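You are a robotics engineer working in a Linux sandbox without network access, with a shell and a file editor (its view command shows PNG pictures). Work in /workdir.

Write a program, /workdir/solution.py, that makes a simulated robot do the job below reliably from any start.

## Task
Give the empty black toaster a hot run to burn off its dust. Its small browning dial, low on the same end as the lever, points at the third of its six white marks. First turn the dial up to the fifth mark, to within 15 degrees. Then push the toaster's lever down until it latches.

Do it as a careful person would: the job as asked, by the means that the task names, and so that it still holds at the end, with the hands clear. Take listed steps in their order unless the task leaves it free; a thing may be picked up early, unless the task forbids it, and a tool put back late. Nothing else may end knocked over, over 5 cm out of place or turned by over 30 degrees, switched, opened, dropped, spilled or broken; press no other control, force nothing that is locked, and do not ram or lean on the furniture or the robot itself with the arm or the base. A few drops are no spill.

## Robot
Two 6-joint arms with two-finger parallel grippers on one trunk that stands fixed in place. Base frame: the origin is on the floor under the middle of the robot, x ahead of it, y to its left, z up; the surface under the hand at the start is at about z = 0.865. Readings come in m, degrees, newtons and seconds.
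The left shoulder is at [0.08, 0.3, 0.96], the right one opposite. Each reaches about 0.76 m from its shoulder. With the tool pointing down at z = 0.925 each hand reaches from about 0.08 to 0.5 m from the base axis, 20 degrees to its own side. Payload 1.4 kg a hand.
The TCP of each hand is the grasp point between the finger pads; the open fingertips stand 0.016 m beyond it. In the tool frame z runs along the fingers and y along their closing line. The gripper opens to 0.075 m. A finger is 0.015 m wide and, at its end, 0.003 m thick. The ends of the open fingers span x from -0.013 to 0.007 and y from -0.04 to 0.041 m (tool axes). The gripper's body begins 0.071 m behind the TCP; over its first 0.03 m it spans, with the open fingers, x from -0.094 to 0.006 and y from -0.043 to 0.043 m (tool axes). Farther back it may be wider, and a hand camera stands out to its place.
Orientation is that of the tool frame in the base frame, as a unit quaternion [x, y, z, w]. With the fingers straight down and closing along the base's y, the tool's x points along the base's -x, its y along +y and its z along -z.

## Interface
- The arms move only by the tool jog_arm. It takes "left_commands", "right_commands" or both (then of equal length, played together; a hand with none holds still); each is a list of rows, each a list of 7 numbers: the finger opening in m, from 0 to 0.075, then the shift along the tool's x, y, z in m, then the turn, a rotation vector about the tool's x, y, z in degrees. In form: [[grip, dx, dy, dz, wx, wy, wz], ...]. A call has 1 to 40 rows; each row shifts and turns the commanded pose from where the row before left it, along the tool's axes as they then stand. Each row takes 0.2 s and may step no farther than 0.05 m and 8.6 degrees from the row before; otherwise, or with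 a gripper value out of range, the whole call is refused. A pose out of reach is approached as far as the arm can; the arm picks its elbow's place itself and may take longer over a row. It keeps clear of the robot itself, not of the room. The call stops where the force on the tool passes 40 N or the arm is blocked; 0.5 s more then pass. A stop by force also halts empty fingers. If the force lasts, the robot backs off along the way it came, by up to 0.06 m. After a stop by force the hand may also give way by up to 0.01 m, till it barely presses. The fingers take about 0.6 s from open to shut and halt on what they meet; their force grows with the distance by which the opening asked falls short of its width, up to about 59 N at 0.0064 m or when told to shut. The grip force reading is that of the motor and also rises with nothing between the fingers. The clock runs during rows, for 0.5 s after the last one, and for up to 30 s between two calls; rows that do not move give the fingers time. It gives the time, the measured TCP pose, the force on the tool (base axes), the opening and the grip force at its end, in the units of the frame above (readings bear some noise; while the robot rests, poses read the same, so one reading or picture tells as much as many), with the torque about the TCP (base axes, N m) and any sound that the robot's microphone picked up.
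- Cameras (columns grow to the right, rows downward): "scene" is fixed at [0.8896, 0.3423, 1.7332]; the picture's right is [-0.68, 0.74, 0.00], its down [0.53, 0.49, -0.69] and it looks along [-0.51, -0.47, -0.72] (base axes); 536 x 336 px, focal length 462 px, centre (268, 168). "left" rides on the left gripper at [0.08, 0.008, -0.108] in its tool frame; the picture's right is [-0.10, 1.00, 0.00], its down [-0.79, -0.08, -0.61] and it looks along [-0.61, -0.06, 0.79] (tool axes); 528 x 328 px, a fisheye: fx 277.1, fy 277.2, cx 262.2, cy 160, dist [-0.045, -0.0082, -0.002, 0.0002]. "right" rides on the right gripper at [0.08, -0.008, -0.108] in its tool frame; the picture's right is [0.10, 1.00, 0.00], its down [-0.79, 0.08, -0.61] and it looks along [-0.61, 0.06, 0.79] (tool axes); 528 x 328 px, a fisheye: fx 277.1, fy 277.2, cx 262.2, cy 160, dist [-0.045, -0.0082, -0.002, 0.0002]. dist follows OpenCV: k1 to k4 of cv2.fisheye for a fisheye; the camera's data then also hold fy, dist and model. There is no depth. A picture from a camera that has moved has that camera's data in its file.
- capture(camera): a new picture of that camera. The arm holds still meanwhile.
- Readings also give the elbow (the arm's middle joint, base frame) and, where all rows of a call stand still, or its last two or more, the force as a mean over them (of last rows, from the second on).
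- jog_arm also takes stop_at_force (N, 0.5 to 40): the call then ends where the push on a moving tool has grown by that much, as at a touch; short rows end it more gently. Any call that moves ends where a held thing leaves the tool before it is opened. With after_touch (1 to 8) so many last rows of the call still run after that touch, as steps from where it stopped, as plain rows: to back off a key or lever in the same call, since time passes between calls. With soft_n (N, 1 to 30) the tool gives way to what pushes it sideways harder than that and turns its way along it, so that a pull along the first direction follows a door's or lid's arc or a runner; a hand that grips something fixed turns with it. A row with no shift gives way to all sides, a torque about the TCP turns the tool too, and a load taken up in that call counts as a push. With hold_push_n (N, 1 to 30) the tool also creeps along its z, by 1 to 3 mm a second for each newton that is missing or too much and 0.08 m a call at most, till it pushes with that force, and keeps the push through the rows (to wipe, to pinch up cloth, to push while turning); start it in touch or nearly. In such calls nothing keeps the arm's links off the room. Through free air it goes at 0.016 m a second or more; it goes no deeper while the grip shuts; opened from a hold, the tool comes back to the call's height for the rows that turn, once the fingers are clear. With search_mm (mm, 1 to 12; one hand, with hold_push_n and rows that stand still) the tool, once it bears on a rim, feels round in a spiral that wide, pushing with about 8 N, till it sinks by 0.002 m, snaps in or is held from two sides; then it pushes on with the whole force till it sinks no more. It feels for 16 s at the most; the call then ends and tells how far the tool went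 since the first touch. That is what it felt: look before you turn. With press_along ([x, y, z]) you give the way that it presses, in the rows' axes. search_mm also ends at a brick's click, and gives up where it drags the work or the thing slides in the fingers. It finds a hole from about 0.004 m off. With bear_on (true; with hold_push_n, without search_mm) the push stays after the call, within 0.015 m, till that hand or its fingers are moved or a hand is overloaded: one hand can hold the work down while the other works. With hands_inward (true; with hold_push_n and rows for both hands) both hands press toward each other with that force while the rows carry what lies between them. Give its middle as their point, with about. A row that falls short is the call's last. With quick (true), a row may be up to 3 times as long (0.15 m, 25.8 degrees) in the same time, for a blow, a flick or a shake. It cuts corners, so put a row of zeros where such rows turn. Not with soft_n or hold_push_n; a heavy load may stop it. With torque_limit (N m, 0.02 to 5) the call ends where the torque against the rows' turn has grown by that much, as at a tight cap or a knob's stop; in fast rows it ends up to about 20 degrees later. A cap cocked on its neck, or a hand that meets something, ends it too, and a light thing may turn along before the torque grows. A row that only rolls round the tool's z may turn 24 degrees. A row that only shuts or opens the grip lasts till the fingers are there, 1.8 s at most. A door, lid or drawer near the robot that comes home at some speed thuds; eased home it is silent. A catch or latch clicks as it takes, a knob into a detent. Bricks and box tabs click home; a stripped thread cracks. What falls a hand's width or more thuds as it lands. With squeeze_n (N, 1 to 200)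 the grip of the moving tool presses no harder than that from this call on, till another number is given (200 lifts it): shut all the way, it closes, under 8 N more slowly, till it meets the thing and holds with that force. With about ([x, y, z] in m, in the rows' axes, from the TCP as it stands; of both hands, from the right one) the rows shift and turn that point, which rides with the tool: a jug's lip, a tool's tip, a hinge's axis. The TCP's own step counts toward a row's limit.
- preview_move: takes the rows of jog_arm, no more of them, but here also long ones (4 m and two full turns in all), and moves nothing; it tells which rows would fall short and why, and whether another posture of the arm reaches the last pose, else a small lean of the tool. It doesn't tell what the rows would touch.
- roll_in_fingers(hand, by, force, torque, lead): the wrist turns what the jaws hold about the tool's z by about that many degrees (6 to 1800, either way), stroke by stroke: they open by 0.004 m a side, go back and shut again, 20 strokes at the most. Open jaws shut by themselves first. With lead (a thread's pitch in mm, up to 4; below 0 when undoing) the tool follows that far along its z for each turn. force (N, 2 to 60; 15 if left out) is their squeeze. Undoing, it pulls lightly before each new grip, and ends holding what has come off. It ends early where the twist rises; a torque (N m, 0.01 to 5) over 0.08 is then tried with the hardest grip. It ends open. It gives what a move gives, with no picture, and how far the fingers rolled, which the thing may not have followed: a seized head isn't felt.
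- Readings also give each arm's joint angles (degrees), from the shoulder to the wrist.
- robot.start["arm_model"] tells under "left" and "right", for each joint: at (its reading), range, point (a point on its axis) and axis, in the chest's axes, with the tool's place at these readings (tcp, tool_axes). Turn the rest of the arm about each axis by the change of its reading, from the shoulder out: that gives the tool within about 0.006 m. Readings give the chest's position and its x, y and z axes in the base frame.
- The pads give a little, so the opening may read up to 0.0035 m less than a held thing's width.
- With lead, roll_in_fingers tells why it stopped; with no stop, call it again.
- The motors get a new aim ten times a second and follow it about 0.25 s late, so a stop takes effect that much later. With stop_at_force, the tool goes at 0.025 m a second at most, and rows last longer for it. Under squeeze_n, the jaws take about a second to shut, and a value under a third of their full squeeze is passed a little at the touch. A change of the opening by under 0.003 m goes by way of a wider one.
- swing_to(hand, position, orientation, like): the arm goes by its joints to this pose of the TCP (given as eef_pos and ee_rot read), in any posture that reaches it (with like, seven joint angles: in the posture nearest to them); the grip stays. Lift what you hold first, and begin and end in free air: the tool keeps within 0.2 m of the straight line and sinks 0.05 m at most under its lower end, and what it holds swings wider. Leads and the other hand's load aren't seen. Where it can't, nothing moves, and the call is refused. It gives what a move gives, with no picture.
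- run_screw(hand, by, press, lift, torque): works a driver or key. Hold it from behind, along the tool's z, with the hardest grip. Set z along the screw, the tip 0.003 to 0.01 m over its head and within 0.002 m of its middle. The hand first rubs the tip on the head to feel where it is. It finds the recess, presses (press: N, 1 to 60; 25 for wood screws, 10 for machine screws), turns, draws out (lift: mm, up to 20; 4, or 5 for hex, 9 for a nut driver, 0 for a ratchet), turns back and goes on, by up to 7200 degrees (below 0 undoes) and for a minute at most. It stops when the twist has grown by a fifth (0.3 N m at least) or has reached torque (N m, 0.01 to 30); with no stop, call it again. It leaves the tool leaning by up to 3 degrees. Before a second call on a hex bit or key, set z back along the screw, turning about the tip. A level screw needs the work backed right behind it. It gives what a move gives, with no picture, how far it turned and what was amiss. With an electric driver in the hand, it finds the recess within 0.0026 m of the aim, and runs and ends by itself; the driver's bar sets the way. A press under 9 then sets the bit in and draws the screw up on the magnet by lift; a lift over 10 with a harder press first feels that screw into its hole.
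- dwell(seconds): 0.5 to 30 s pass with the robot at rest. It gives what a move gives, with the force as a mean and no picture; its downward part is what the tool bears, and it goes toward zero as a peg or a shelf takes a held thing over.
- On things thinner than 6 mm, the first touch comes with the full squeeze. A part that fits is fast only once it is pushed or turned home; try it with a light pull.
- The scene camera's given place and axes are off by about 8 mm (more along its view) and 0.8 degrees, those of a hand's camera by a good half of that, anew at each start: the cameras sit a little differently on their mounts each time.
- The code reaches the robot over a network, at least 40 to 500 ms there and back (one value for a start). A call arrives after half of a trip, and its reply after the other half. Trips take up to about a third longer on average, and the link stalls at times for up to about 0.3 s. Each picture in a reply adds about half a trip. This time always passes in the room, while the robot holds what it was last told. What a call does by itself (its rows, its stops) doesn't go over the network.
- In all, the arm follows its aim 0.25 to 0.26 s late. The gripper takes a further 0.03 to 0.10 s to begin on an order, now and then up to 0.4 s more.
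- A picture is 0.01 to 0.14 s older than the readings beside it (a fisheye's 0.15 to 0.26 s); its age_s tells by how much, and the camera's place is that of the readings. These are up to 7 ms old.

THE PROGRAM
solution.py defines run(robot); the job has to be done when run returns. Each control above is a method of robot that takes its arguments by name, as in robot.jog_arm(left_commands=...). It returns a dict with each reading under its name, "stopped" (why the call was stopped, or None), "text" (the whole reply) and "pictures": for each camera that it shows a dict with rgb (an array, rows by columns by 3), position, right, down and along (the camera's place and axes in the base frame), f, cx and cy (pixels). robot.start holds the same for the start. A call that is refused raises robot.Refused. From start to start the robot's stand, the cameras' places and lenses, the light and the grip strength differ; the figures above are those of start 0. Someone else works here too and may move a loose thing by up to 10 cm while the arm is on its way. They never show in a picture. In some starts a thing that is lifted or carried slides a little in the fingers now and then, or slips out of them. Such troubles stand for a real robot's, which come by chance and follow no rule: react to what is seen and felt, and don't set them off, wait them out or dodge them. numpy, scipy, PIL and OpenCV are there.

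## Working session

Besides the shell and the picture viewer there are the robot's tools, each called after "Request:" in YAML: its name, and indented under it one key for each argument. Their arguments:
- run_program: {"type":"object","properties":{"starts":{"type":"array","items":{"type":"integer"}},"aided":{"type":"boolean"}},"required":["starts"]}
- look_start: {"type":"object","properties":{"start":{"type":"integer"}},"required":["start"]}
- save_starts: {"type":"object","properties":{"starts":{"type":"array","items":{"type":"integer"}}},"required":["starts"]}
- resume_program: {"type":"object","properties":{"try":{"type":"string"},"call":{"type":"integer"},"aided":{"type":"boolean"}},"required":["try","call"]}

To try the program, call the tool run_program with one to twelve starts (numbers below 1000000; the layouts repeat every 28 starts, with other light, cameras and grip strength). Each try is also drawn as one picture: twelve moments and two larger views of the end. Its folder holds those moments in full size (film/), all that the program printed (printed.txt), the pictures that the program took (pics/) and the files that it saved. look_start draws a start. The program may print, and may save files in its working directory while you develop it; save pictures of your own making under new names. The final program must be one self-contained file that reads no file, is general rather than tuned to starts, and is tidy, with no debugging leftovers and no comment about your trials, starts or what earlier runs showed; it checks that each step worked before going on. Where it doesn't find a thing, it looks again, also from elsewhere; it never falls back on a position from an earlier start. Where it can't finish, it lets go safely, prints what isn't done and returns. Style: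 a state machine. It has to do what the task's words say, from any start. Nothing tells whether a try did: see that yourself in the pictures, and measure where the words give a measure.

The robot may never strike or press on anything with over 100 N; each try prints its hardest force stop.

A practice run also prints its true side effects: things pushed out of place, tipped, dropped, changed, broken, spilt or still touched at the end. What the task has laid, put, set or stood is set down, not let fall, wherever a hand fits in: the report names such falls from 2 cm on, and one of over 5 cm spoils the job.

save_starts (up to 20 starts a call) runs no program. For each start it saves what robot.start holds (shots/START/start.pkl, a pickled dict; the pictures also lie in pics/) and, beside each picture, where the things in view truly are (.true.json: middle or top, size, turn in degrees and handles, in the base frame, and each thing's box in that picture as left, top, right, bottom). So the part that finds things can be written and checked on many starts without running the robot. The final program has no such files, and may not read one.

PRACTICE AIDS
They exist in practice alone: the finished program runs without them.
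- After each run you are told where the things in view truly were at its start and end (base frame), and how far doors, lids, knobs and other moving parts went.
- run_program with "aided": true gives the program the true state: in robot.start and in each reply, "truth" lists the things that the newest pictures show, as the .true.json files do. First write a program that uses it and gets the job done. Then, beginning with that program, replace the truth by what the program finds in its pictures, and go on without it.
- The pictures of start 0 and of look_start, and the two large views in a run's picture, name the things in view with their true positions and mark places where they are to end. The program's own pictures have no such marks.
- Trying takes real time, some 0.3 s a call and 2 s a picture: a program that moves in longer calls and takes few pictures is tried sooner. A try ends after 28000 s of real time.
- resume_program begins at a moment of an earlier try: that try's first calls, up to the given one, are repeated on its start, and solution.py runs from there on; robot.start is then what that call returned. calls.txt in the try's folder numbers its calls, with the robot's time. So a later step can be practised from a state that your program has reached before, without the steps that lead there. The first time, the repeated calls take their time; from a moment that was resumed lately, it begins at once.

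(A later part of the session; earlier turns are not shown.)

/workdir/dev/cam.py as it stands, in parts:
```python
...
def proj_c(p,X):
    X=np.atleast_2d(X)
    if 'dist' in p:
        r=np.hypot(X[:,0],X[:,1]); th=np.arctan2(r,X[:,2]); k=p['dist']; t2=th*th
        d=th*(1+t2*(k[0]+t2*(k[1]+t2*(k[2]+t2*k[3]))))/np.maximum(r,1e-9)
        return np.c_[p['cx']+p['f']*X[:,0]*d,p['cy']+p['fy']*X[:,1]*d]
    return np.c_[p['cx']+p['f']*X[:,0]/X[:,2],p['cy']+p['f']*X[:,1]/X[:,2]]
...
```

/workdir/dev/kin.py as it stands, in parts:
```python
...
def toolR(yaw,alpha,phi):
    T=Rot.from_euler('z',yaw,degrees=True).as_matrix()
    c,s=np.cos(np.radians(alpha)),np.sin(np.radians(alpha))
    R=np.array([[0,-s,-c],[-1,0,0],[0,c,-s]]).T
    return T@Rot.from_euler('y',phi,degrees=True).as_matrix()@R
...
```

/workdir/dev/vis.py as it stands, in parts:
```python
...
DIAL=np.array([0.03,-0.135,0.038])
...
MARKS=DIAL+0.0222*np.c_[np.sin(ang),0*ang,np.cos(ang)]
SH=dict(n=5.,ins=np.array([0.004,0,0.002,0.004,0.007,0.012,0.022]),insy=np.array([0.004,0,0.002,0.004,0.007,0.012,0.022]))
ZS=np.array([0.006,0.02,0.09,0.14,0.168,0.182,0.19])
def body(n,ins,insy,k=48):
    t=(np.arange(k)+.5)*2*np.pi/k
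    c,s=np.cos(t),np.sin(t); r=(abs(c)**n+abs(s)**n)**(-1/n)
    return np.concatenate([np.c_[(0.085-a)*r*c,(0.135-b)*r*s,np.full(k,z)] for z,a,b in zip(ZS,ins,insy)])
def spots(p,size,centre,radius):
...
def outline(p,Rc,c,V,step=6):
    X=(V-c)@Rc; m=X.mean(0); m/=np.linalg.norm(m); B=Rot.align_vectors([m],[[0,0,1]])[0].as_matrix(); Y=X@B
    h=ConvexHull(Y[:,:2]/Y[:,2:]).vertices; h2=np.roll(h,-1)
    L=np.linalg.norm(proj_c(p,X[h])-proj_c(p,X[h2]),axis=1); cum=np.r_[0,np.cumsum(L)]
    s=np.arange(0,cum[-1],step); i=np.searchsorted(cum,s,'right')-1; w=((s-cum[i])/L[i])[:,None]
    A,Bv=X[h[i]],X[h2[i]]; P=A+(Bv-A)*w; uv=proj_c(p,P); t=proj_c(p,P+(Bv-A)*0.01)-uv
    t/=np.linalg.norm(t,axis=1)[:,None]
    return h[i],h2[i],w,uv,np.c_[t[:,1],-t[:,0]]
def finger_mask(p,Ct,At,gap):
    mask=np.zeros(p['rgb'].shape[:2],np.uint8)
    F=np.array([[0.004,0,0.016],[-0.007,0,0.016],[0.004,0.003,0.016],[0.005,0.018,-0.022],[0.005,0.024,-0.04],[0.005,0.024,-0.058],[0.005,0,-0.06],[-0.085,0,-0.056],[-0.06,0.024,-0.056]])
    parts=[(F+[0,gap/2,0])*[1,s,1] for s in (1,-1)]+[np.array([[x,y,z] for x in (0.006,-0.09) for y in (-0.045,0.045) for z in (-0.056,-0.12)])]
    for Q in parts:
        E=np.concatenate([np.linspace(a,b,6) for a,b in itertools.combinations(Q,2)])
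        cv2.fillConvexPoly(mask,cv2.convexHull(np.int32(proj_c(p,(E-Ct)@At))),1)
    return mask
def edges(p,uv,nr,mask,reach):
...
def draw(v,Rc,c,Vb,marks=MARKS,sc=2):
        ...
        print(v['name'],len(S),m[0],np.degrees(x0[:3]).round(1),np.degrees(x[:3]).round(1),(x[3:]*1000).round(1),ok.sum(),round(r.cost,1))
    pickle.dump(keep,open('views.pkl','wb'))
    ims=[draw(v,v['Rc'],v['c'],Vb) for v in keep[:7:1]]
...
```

View /workdir/dev/v.png

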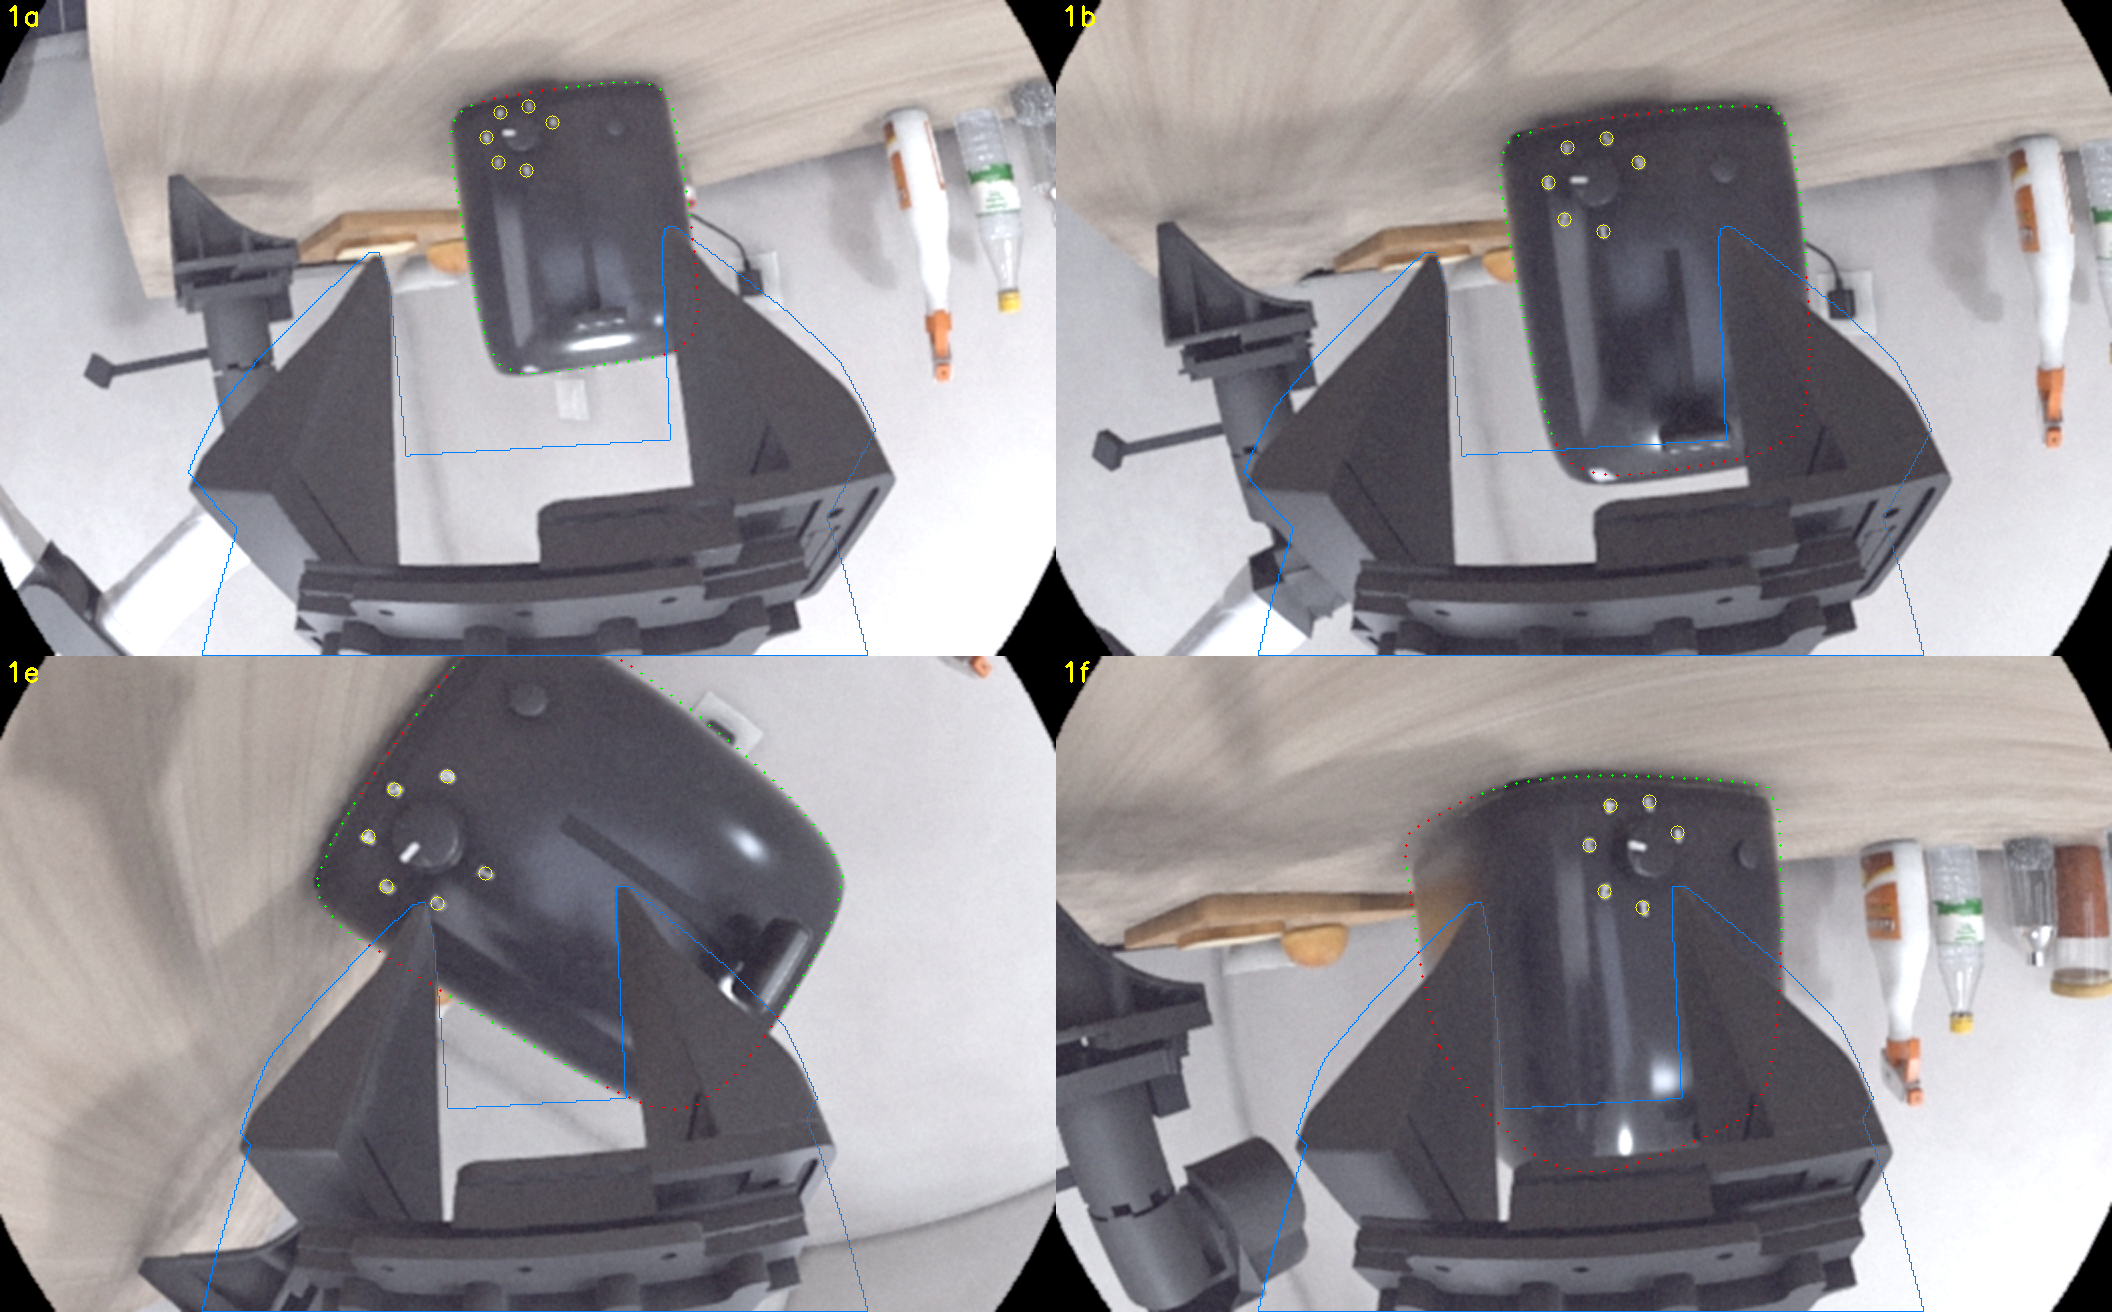

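```bash
cd /workdir/dev; sed -i 's/for z in (-0.056,-0.12)\]/for z in (-0.063,-0.12)]/; s/\[0.005,0.018,-0.022\],\[0.005,0.024,-0.04\],\[0.005,0.024,-0.058\],\[0.005,0,-0.06\],\[-0.085,0,-0.056\],\[-0.06,0.024,-0.056\]/[0.005,0.016,-0.024],[0.005,0.024,-0.046],[0.005,0.026,-0.06],[0.005,0,-0.062],[-0.06,0,-0.056],[-0.06,0.024,-0.056]/' vis.py
cat > ba.py <<'E'
from vis import *
import vis
from scipy.sparse import lil_matrix
V=pickle.load(open('views.pkl','rb'))
ZS0=vis.ZS.copy()
def unpack(g):
    n=g[0]; ins=g[1:8]/1000; insy=g[8:15]/1000; vis.ZS[:]=ZS0; vis.ZS[0]=ZS0[0]+g[15]/1000
    return body(n,ins,insy),MARKS+g[16:34].reshape(6,3)/1000,DIAL+np.array(g[34:37])/1000
g=np.r_[5,SH['ins']*1000,SH['insy']*1000,0,np.zeros(18),7.5,-12,-1.3]; g0=g.copy()
xs=np.zeros((len(V),6))
pose=lambda v,x:(Rot.from_rotvec(x[:3]*0.01).as_matrix()@v['Rc'],v['c']+x[3:]/1000)
for v in V:
    p=v['p']; v['mask']=finger_mask(p,v['Ct'],v['At'],v['gap'])
    D=(DIAL+[0.0075,-0.012,-0.0013]-v['c'])@v['Rc']; e=proj_c(p,D)[0]
    S=spots(p,max(4.5,0.006*p['f']/np.linalg.norm(D)),e,6); v['ptr']=S[0,:2] if len(S) else None
for it,reach in enumerate((7,5,4,3,3)):
    Vb,M,Pt=unpack(g)
    for v,x in zip(V,xs):
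        a,b,w,uv,nr=outline(v['p'],*pose(v,x),Vb); off,ok=edges(v['p'],uv,nr,v['mask'],reach)
        v['E']=(a[ok],b[ok],w[ok],(uv+off[:,None]*nr)[ok],nr[ok])
    def resid(v,x,Vb,M,Pt):
        R,c=pose(v,x); p=v['p']; a,b,w,uv,nr=v['E']
        r=[(proj_c(p,(M[v['m'][0]]-c)@R)-v['m'][1]).ravel()/0.3,((proj_c(p,(Vb[a]+(Vb[b]-Vb[a])*w-c)@R)-uv)*nr).sum(1)/0.8]
        r.append((proj_c(p,(Pt-c)@R)[0]-v['ptr'])/0.3 if v['ptr'] is not None else np.zeros(2))
        r.append(Rot.from_matrix(R@(v['R']@v['At']).T).as_rotvec()/0.1)
        return r
    def f(z):
        g=z[:37]; G=unpack(g); d=g[16:34].reshape(6,3)
        A=np.c_[np.ones(6),np.zeros(6),np.sin(ang)]; B=np.c_[np.zeros(6),np.ones(6),np.cos(ang)]
        cen=np.linalg.lstsq(np.r_[A,B],np.r_[d[:,0],d[:,2]],rcond=None)[0]
        pr=np.r_[(g-g0)/np.r_[3,np.full(15,6.),np.full(21,3.)],cen[:2]/0.02,d[:,1].mean()/0.02-0.0,np.diff(g[1:6],2)/3,np.diff(g[8:13],2)/3]
        return np.concatenate([pr]+[np.concatenate(resid(v,x,*G)) for v,x in zip(V,z[37:].reshape(-1,6))])
    z=np.r_[g,xs.ravel()]; n=len(f(z)); Sp=lil_matrix((n,len(z))); Sp[:,:37]=1; k=46
    for i,v in enumerate(V):
        m=len(np.concatenate(resid(v,xs[i],Vb,M,Pt))); Sp[k:k+m,37+6*i:43+6*i]=1; k+=m
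    from scipy.optimize._numdiff import approx_derivative, group_columns
    Sp=Sp.tocsr(); grp=group_columns(Sp)
    for j in range(4):
        r=f(z); J=approx_derivative(f,z,method='2-point',abs_step=1e-4,sparsity=(Sp,grp)).toarray(); w=1/(1+r*r/2); w[:46]=1
        z=z-np.linalg.solve(J.T@(J*w[:,None])+1e-3*np.eye(len(z)),J.T@(w*r))
    g=z[:37]; xs=z[37:].reshape(-1,6); print(it,np.median(abs(f(z))))
print('n',g[0],'\nins',g[1:8].round(1),'\ninsy',g[8:15].round(1),'z0',g[15]); Vb,M,Pt=unpack(g); print(((M-DIAL)*1000).round(2),g[34:37])
for v,x in zip(V,xs):
    r=resid(v,x,Vb,M,Pt); v['Rc'],v['c']=pose(v,x); R=v['Rc']@v['At'].T; t=v['c']-R@v['Ct']
    print(v['name'],np.degrees(Rot.from_matrix(R@v['R'].T).as_rotvec()).round(1),'tcp err',((t-v['t'])*1000).round(1),'rms',round(r[0].std()*.3,2),round(np.median(abs(r[1]))*.8,2),len(r[1]),(r[2]*.3).round(2))
pickle.dump((V,g,Vb,M,Pt),open('ba.pkl','wb'))
ims=[]
for i in (1,4,5,7):
    v=V[i]; im=draw(v,v['Rc'],v['c'],Vb,M)
    for u in proj_c(v['p'],(np.array([[-0.03,-0.139,0.038],[0,-0.15,0.163],[0.03,-0.147,0.038]])-v['c'])@v['Rc']): cv2.circle(im,(int(u[0]*2+1),int(u[1]*2+1)),2,(255,0,255),-1)
    ims.append(im)
cv2.imwrite('v.png',np.vstack([np.hstack(ims[:2]),np.hstack(ims[2:])]))
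E
time python3 ba.py
```

```text
0 0.29281770430987425
1 0.2732923433365457
2 0.2680219718235814
3 0.26851098459491446
4 0.2701011157845696
n 3.7182220965175614 
ins [-1.7 -1.6  0.2  2.1  4.3  7.3 10.3] 
insy [-1.5 -4.9 -1.6  2.1  7.  14.1 28.6] z0 -4.878349041428298
[[ -0.12   0.72  22.44]
 [ 17.11   0.56  14.57]
 [ 22.41   0.24  -3.83]
 [ 11.57  -0.48 -19.58]
 [ -7.74  -0.61 -21.16]
 [-21.31  -0.42  -7.75]] [  7.4931 -11.1314  -0.7512]
1a [ 0.9  3.1 -0.5] tcp err [ 3.4 -1.7 24.9] rms 0.1 0.24 64 [ 0.01 -0.11]
1b [ 0.2  2.8 -0.7] tcp err [ 5.8 -2.8 19.8] rms 0.13 0.16 58 [-0.08 -0.08]
1c [ 0.5  2.3 -0.4] tcp err [ 8.7 -4.  15.9] rms 0.09 0.26 81 [-0.19 -0.01]
1d [ 0.8  2.3 -0.4] tcp err [10.1 -3.2 16.5] rms 0.15 0.22 82 [-0.29  0.02]
1e [ 0.9  1.9 -0.3] tcp err [10.8 -6.3 17.8] rms 0.12 0.14 83 [-0.1  -0.11]
1f [ 1.5  1.7 -0.1] tcp err [15.7 -2.6 13.1] rms 0.2 0.33 44 [0.14 0.29]
1g [6.3 7.1 0.7] tcp err [-1.8 17.4 54.9] rms 0.33 0.35 61 [ 0.45 -0.12]
1h [ 1.8  3.6 -0.3] tcp err [ 9.2 -1.7  9.7] rms 0.22 0.28 64 [-0.15  0.01]
2a [-6.1  0.3 -0.5] tcp err [-6.9 -3.1  2.9] rms 0.12 0.18 49 [ 0.06 -0.02]
2b [-6.1  0.7 -0.1] tcp err [-5.5 -1.5 -3.7] rms 0.23 0.17 38 [-0.07 -0.09]
2c [-6.1  0.5  0. ] tcp err [-6.2 -2.2 -6.9] rms 0.12 0.14 68 [-0.23 -0.04]
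2d [-6.1  0.5  0.4] tcp err [-5.8 -1.2 -8.1] rms 0.16 0.29 70 [ 0.16 -0.17]
2e [-6.1  0.6  0.7] tcp err [-6.4  0.3 -7.7] rms 0.63 0.16 75 [-0.07  0.06]
2f [-4.8  1.  -0.3] tcp err [-2.  -5.6 -7.8] rms 0.12 0.38 27 [0.17 0.15]
2g [-9.3  1.4  1.7] tcp err [  3.3 -11.2 -19.4] rms 0.5 0.22 40 [ 1.7  -0.11]
2h [-5.2  0.9  0.1] tcp err [-4.1 -2.  -4.3] rms 0.16 0.39 30 [0.07 0.09]
4a [-7.6  0.4 -1.8] tcp err [-13.4  -5.8  -3. ] rms 0.16 0.13 47 [-0.09  0.05]
4b [-8.   1.  -1.6] tcp err [-13.1  -5.7 -10.2] rms 0.19 0.21 34 [0.01 0.12]
4c [-8.7  1.1 -1.6] tcp err [-14.7  -3.6 -14. ] rms 0.13 0.12 37 [-0.   -0.04]
4d [-8.3  1.4 -1.4] tcp err [-15.2  -3.1 -15.8] rms 0.14 0.17 61 [0.17 0.02]
4e [-9.   1.9 -0.8] tcp err [-16.5   1.3 -16.3] rms 0.47 0.13 73 [-0.07  0.18]
4f [-8.7  1.1 -2.3] tcp err [-11.4  -9.2 -15.2] rms 0.11 0.51 18 [0.04 0.06]
4g [-10.4  -1.4  -0.5] tcp err [  4.  -25.3 -41.1] rms 0.42 0.27 43 [0.42 0.26]
4h [-15.   -3.7  -0.2] tcp err [  5.1 -33.7 -69.8] rms 0.19 0.31 38 [ 0.07 -0.  ]
5a [-6.1 -2.1  1.8] tcp err [-7.6 -5.7 -0. ] rms 0.17 0.13 46 [-0.2  -0.03]
5b [-7.  -1.7  1.6] tcp err [-7.6 -4.4 -4.7] rms 0.09 0.19 38 [0.14 0.11]
5c [-6.6 -1.9  1.6] tcp err [-8.4 -5.4 -9.8] rms 0.08 0.26 41 [-0.03 -0.2 ]
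5d [-6.2 -1.8  1.7] tcp err [ -8.3  -4.6 -12. ] rms 0.21 0.43 55 [ 0.06 -0.07]
5e [-4.9 -1.3  2. ] tcp err [ -9.4  -1.5 -13.3] rms 0.16 0.14 64 [-0.21  0.38]
5f [-5.  -0.8  1.7] tcp err [ -4.5  -6.5 -10.7] rms 0.09 0.65 20 [0.28 0.21]
5g [-9.6 -3.5  2.4] tcp err [  4.5 -15.9 -31.8] rms 0.47 0.13 36 [0.83 0.16]
5h [-5.4 -1.2  2.5] tcp err [-6.9 -0.8 -0.3] rms 0.13 0.35 35 [ 0.11 -0.  ]
7a [-0.9 -0.9 -0.4] tcp err [-2.2 -4.9 14.1] rms 0.14 0.17 58 [0.03 0.03]
7b [-1.9 -0.8 -0.6] tcp err [-1.1 -5.1  9.5] rms 0.18 0.17 56 [ 0.08 -0.06]
7c [-1.7 -1.  -0.7] tcp err [-0.1 -5.7  6.5] rms 0.1 0.29 70 [-0.34 -0.06]
7d [-1.4 -1.  -0.8] tcp err [-0.5 -5.   4.3] rms 0.13 0.3 78 [-0.12 -0.04]
7e [-1.2 -0.8 -1. ] tcp err [-1.1 -3.6  4.6] rms 0.19 0.18 81 [-0.38  0.15]
7f [-0.3 -0.5 -0.6] tcp err [ 5.1 -4.6  2. ] rms 0.08 0.34 33 [0.24 0.33]
7g [2.3 1.6 0.9] tcp err [-4.3  5.9 33.2] rms 0.61 0.23 58 [1.05 0.03]
7h [-2.2 -0.8  0. ] tcp err [ 0.3 -1.1  4.8] rms 0.13 0.42 37 [-0.21 -0.06]
real	0m8.310s
user	0m10.236s
sys	0m0.235s
```

View /workdir/dev/v.png

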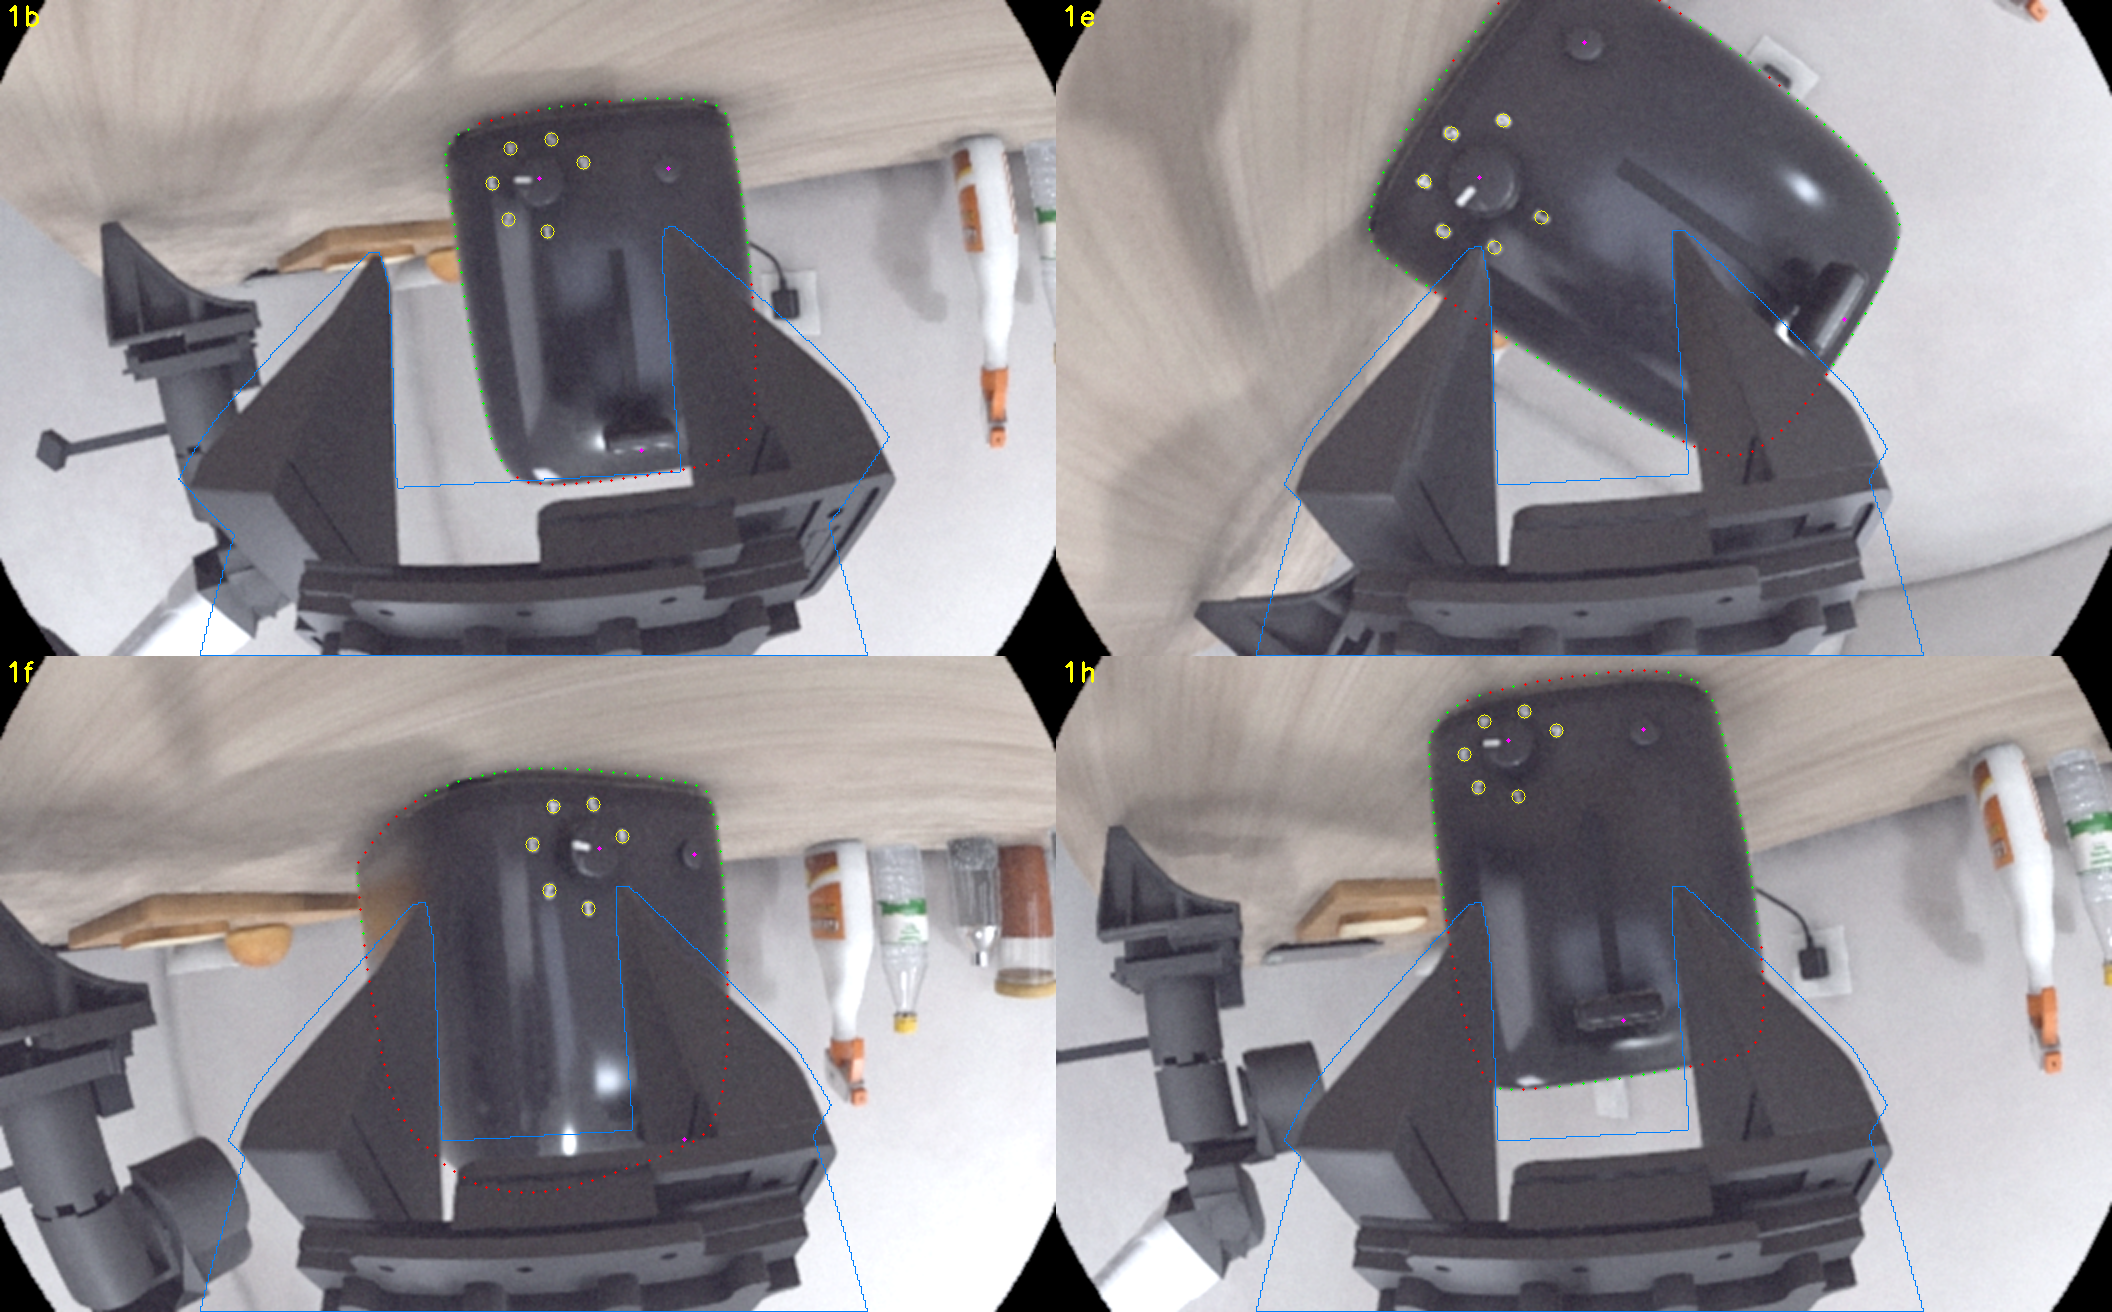

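```bash
cd /workdir/dev; sed -i 's|np.diff(g\[8:13\],2)/3\]|np.diff(g[8:13],2)/3,d[:,1]/0.15,(g[36]+np.tan(np.radians(10))*g[34])/0.01]|; s/k=46/k=53/; s/w\[:46\]=1/w[:53]=1/' ba.py; python3 ba.py | cut -c1-100 | awk 'NR<16 || /^[0-9][bdeh]/'
cat > clear.py <<'E'
from kin import *
import itertools
def hand_pts(gap):
    prof=np.array([[0.004,0.016],[-0.007,0.016],[-0.05,-0.033],[-0.068,-0.047],[-0.09,-0.055],[-0.09,-0.07],[0.005,-0.07],[0.005,-0.058],[0.005,-0.024]])
    th=[0.003,0.003,0.02,0.024,0.026,0.026,0.026,0.026,0.016]
    P=[]
    for s in (1,-1):
        for k in (0,1):
            Q=np.array([[x,s*(gap/2+k*t),z] for (x,z),t in zip(prof,th)])
            P.append(np.concatenate([np.linspace(Q[i],Q[(i+1)%len(Q)],8) for i in range(len(Q))]))
    B=np.array([[x,y,z] for x in np.linspace(-0.094,0.006,6) for y in np.linspace(-0.043,0.043,10) for z in (-0.071,-0.1)])
    P=np.concatenate(P+[B]); return P
def sd_box(P,c,h):
    d=abs(P-c)-h; return np.linalg.norm(np.maximum(d,0),axis=1)+np.minimum(d.max(1),0)
for al in (28,31,34,37):
    for ph in (0,10,20,30,45,55,62,70):
        R=toolR(0,al,ph); tip=np.array([0.03,-0.138,0.038])+0*R[:,0]
        t=tip-R@[-0.007,0,0.016]
        P=hand_pts(0.04)@R.T+t; far=hand_pts(0.04)[:,2]<-0.03
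        cam=t+R@[0.086,0.008,-0.116]
        face=np.where(abs(P[:,0])<0.085,-0.135*(1-np.minimum(abs(P[:,0])/0.085,1)**4)**.25-P[:,1],1)
        print(al,ph,'table %.0f cam %.0f face %.0f lever %.0f cancel %.0f'%(1000*P[:,2].min(),1000*(cam[2]-0.015),1000*face[far].min(),1000*sd_box(P,[0,-0.148,0.159],[0.02,0.014,0.007]).min(),1000*sd_box(P,[-0.03,-0.137,0.038],[0.007,0.003,0.007]).min()))
E
python3 clear.py
```

```text
0 0.29152051356943465
1 0.28071419425674926
2 0.28543458189527215
3 0.2818363510270198
4 0.2833367041815823
n 3.6745919459446315 
ins [-1.  -1.4  0.2  1.8  3.7  6.1  8.3] 
insy [-0.6 -4.6 -3.8 -1.9  2.   8.9 22.8] z0 -4.492782944389651
[[ -0.1   -0.05  22.29]
 [ 17.03   0.02  14.46]
 [ 22.26   0.12  -3.81]
 [ 11.48   0.06 -19.48]
 [ -7.71  -0.   -21.05]
 [-21.2   -0.15  -7.75]] [  7.4661 -10.9052  -1.3124]
1a [ 3.   3.2 -0.4] tcp err [ 3.8 -3.6 16.6] rms 0.09 0.22 63 [-0.   -0.16]
1b [ 2.5  2.9 -0.5] tcp err [ 6.1 -3.5 14.6] rms 0.13 0.19 58 [-0.07 -0.13]
1d [ 3.   2.3 -0.2] tcp err [10.2 -3.6 14.2] rms 0.16 0.2 83 [-0.34 -0.08]
1e [ 3.   1.9 -0.1] tcp err [11.  -7.  15.5] rms 0.11 0.15 79 [-0.17 -0.17]
1h [ 3.7  3.6 -0.1] tcp err [ 9.5 -4.1  5.8] rms 0.19 0.32 66 [-0.13 -0.03]
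2b [-3.7  0.7  0.1] tcp err [-5.  -1.1 -8.9] rms 0.22 0.2 35 [-0.04 -0.13]
2d [-4.   0.5  0.6] tcp err [ -5.5  -0.7 -10.1] rms 0.17 0.28 68 [ 0.17 -0.33]
2e [-4.   0.6  0.9] tcp err [-6.2  0.5 -9.7] rms 0.64 0.16 76 [-0.13 -0.04]
2h [-3.4  0.8  0.4] tcp err [-3.5 -3.2 -8.1] rms 0.13 0.41 28 [0.14 0.01]
4b [-5.7  1.  -1.4] tcp err [-12.6  -5.2 -15.4] rms 0.18 0.15 32 [0.05 0.07]
4d [-6.2  1.4 -1.2] tcp err [-14.9  -2.3 -17.9] rms 0.16 0.2 62 [ 0.15 -0.14]
4e [-6.8  1.9 -0.6] tcp err [-16.3   2.  -18.4] rms 0.48 0.15 75 [-0.14  0.08]
4h [-12.7  -3.7  -0. ] tcp err [  6.1 -32.2 -73.7] rms 0.23 0.38 40 [ 0.17 -0.1 ]
5b [-4.9 -1.7  1.7] tcp err [-7.3 -4.1 -9.6] rms 0.09 0.21 38 [0.16 0.03]
5d [-3.9 -1.7  1.9] tcp err [ -8.   -3.9 -14.3] rms 0.22 0.32 55 [ 0.08 -0.17]
5e [-2.7 -1.3  2.2] tcp err [ -9.1  -1.1 -15.4] rms 0.18 0.18 67 [-0.28  0.26]
5h [-3.3 -1.4  2.7] tcp err [-6.5 -2.7 -4.4] rms 0.14 0.4 34 [ 0.17 -0.03]
7b [ 0.4 -0.8 -0.5] tcp err [-0.8 -5.4  4.1] rms 0.18 0.19 57 [ 0.09 -0.1 ]
7d [ 0.7 -0.9 -0.5] tcp err [-0.2 -4.7  2.1] rms 0.14 0.32 77 [-0.11 -0.2 ]
7e [ 0.9 -0.8 -0.9] tcp err [-0.9 -4.   2.4] rms 0.18 0.21 85 [-0.47  0.05]
7h [ 0.  -0.6  0.1] tcp err [ 0.7 -2.9  0.6] rms 0.12 0.34 37 [-0.17 -0.09]
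28 0 table 28 cam 3 face 26 lever 6 cancel 28
28 10 table 24 cam 5 face 26 lever 1 cancel 29
28 20 table 21 cam 7 face 26 lever 3 cancel 28
28 30 table 18 cam 10 face 26 lever 21 cancel 28
28 45 table 15 cam 14 face 29 lever 45 cancel 30
28 55 table 13 cam 18 face 33 lever 59 cancel 33
28 62 table 9 cam 21 face 40 lever 67 cancel 35
28 70 table 3 cam 24 face 51 lever 76 cancel 38
31 0 table 29 cam 11 face 21 lever 2 cancel 28
31 10 table 25 cam 13 face 21 lever -2 cancel 29
31 20 table 21 cam 15 face 21 lever 3 cancel 28
31 30 table 18 cam 17 face 23 lever 21 cancel 29
31 45 table 15 cam 20 face 26 lever 45 cancel 30
31 55 table 14 cam 23 face 31 lever 59 cancel 33
31 62 table 10 cam 25 face 37 lever 68 cancel 35
31 70 table 4 cam 27 face 50 lever 77 cancel 38
34 0 table 29 cam 20 face 15 lever -1 cancel 28
34 10 table 25 cam 21 face 15 lever -4 cancel 29
34 20 table 22 cam 23 face 16 lever 3 cancel 29
34 30 table 19 cam 24 face 18 lever 21 cancel 29
34 45 table 15 cam 26 face 23 lever 45 cancel 31
34 55 table 14 cam 28 face 28 lever 59 cancel 33
34 62 table 12 cam 29 face 35 lever 68 cancel 36
34 70 table 6 cam 29 face 49 lever 76 cancel 39
37 0 table 29 cam 28 face 10 lever -6 cancel 28
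37 10 table 25 cam 29 face 10 lever -6 cancel 29
37 20 table 22 cam 31 face 10 lever 3 cancel 29
37 30 table 19 cam 31 face 12 lever 21 cancel 29
37 45 table 16 cam 32 face 19 lever 45 cancel 31
37 55 table 14 cam 33 face 25 lever 59 cancel 34
37 62 table 13 cam 32 face 32 lever 68 cancel 36
37 70 table 7 cam 32 face 47 lever 75 cancel 39
```

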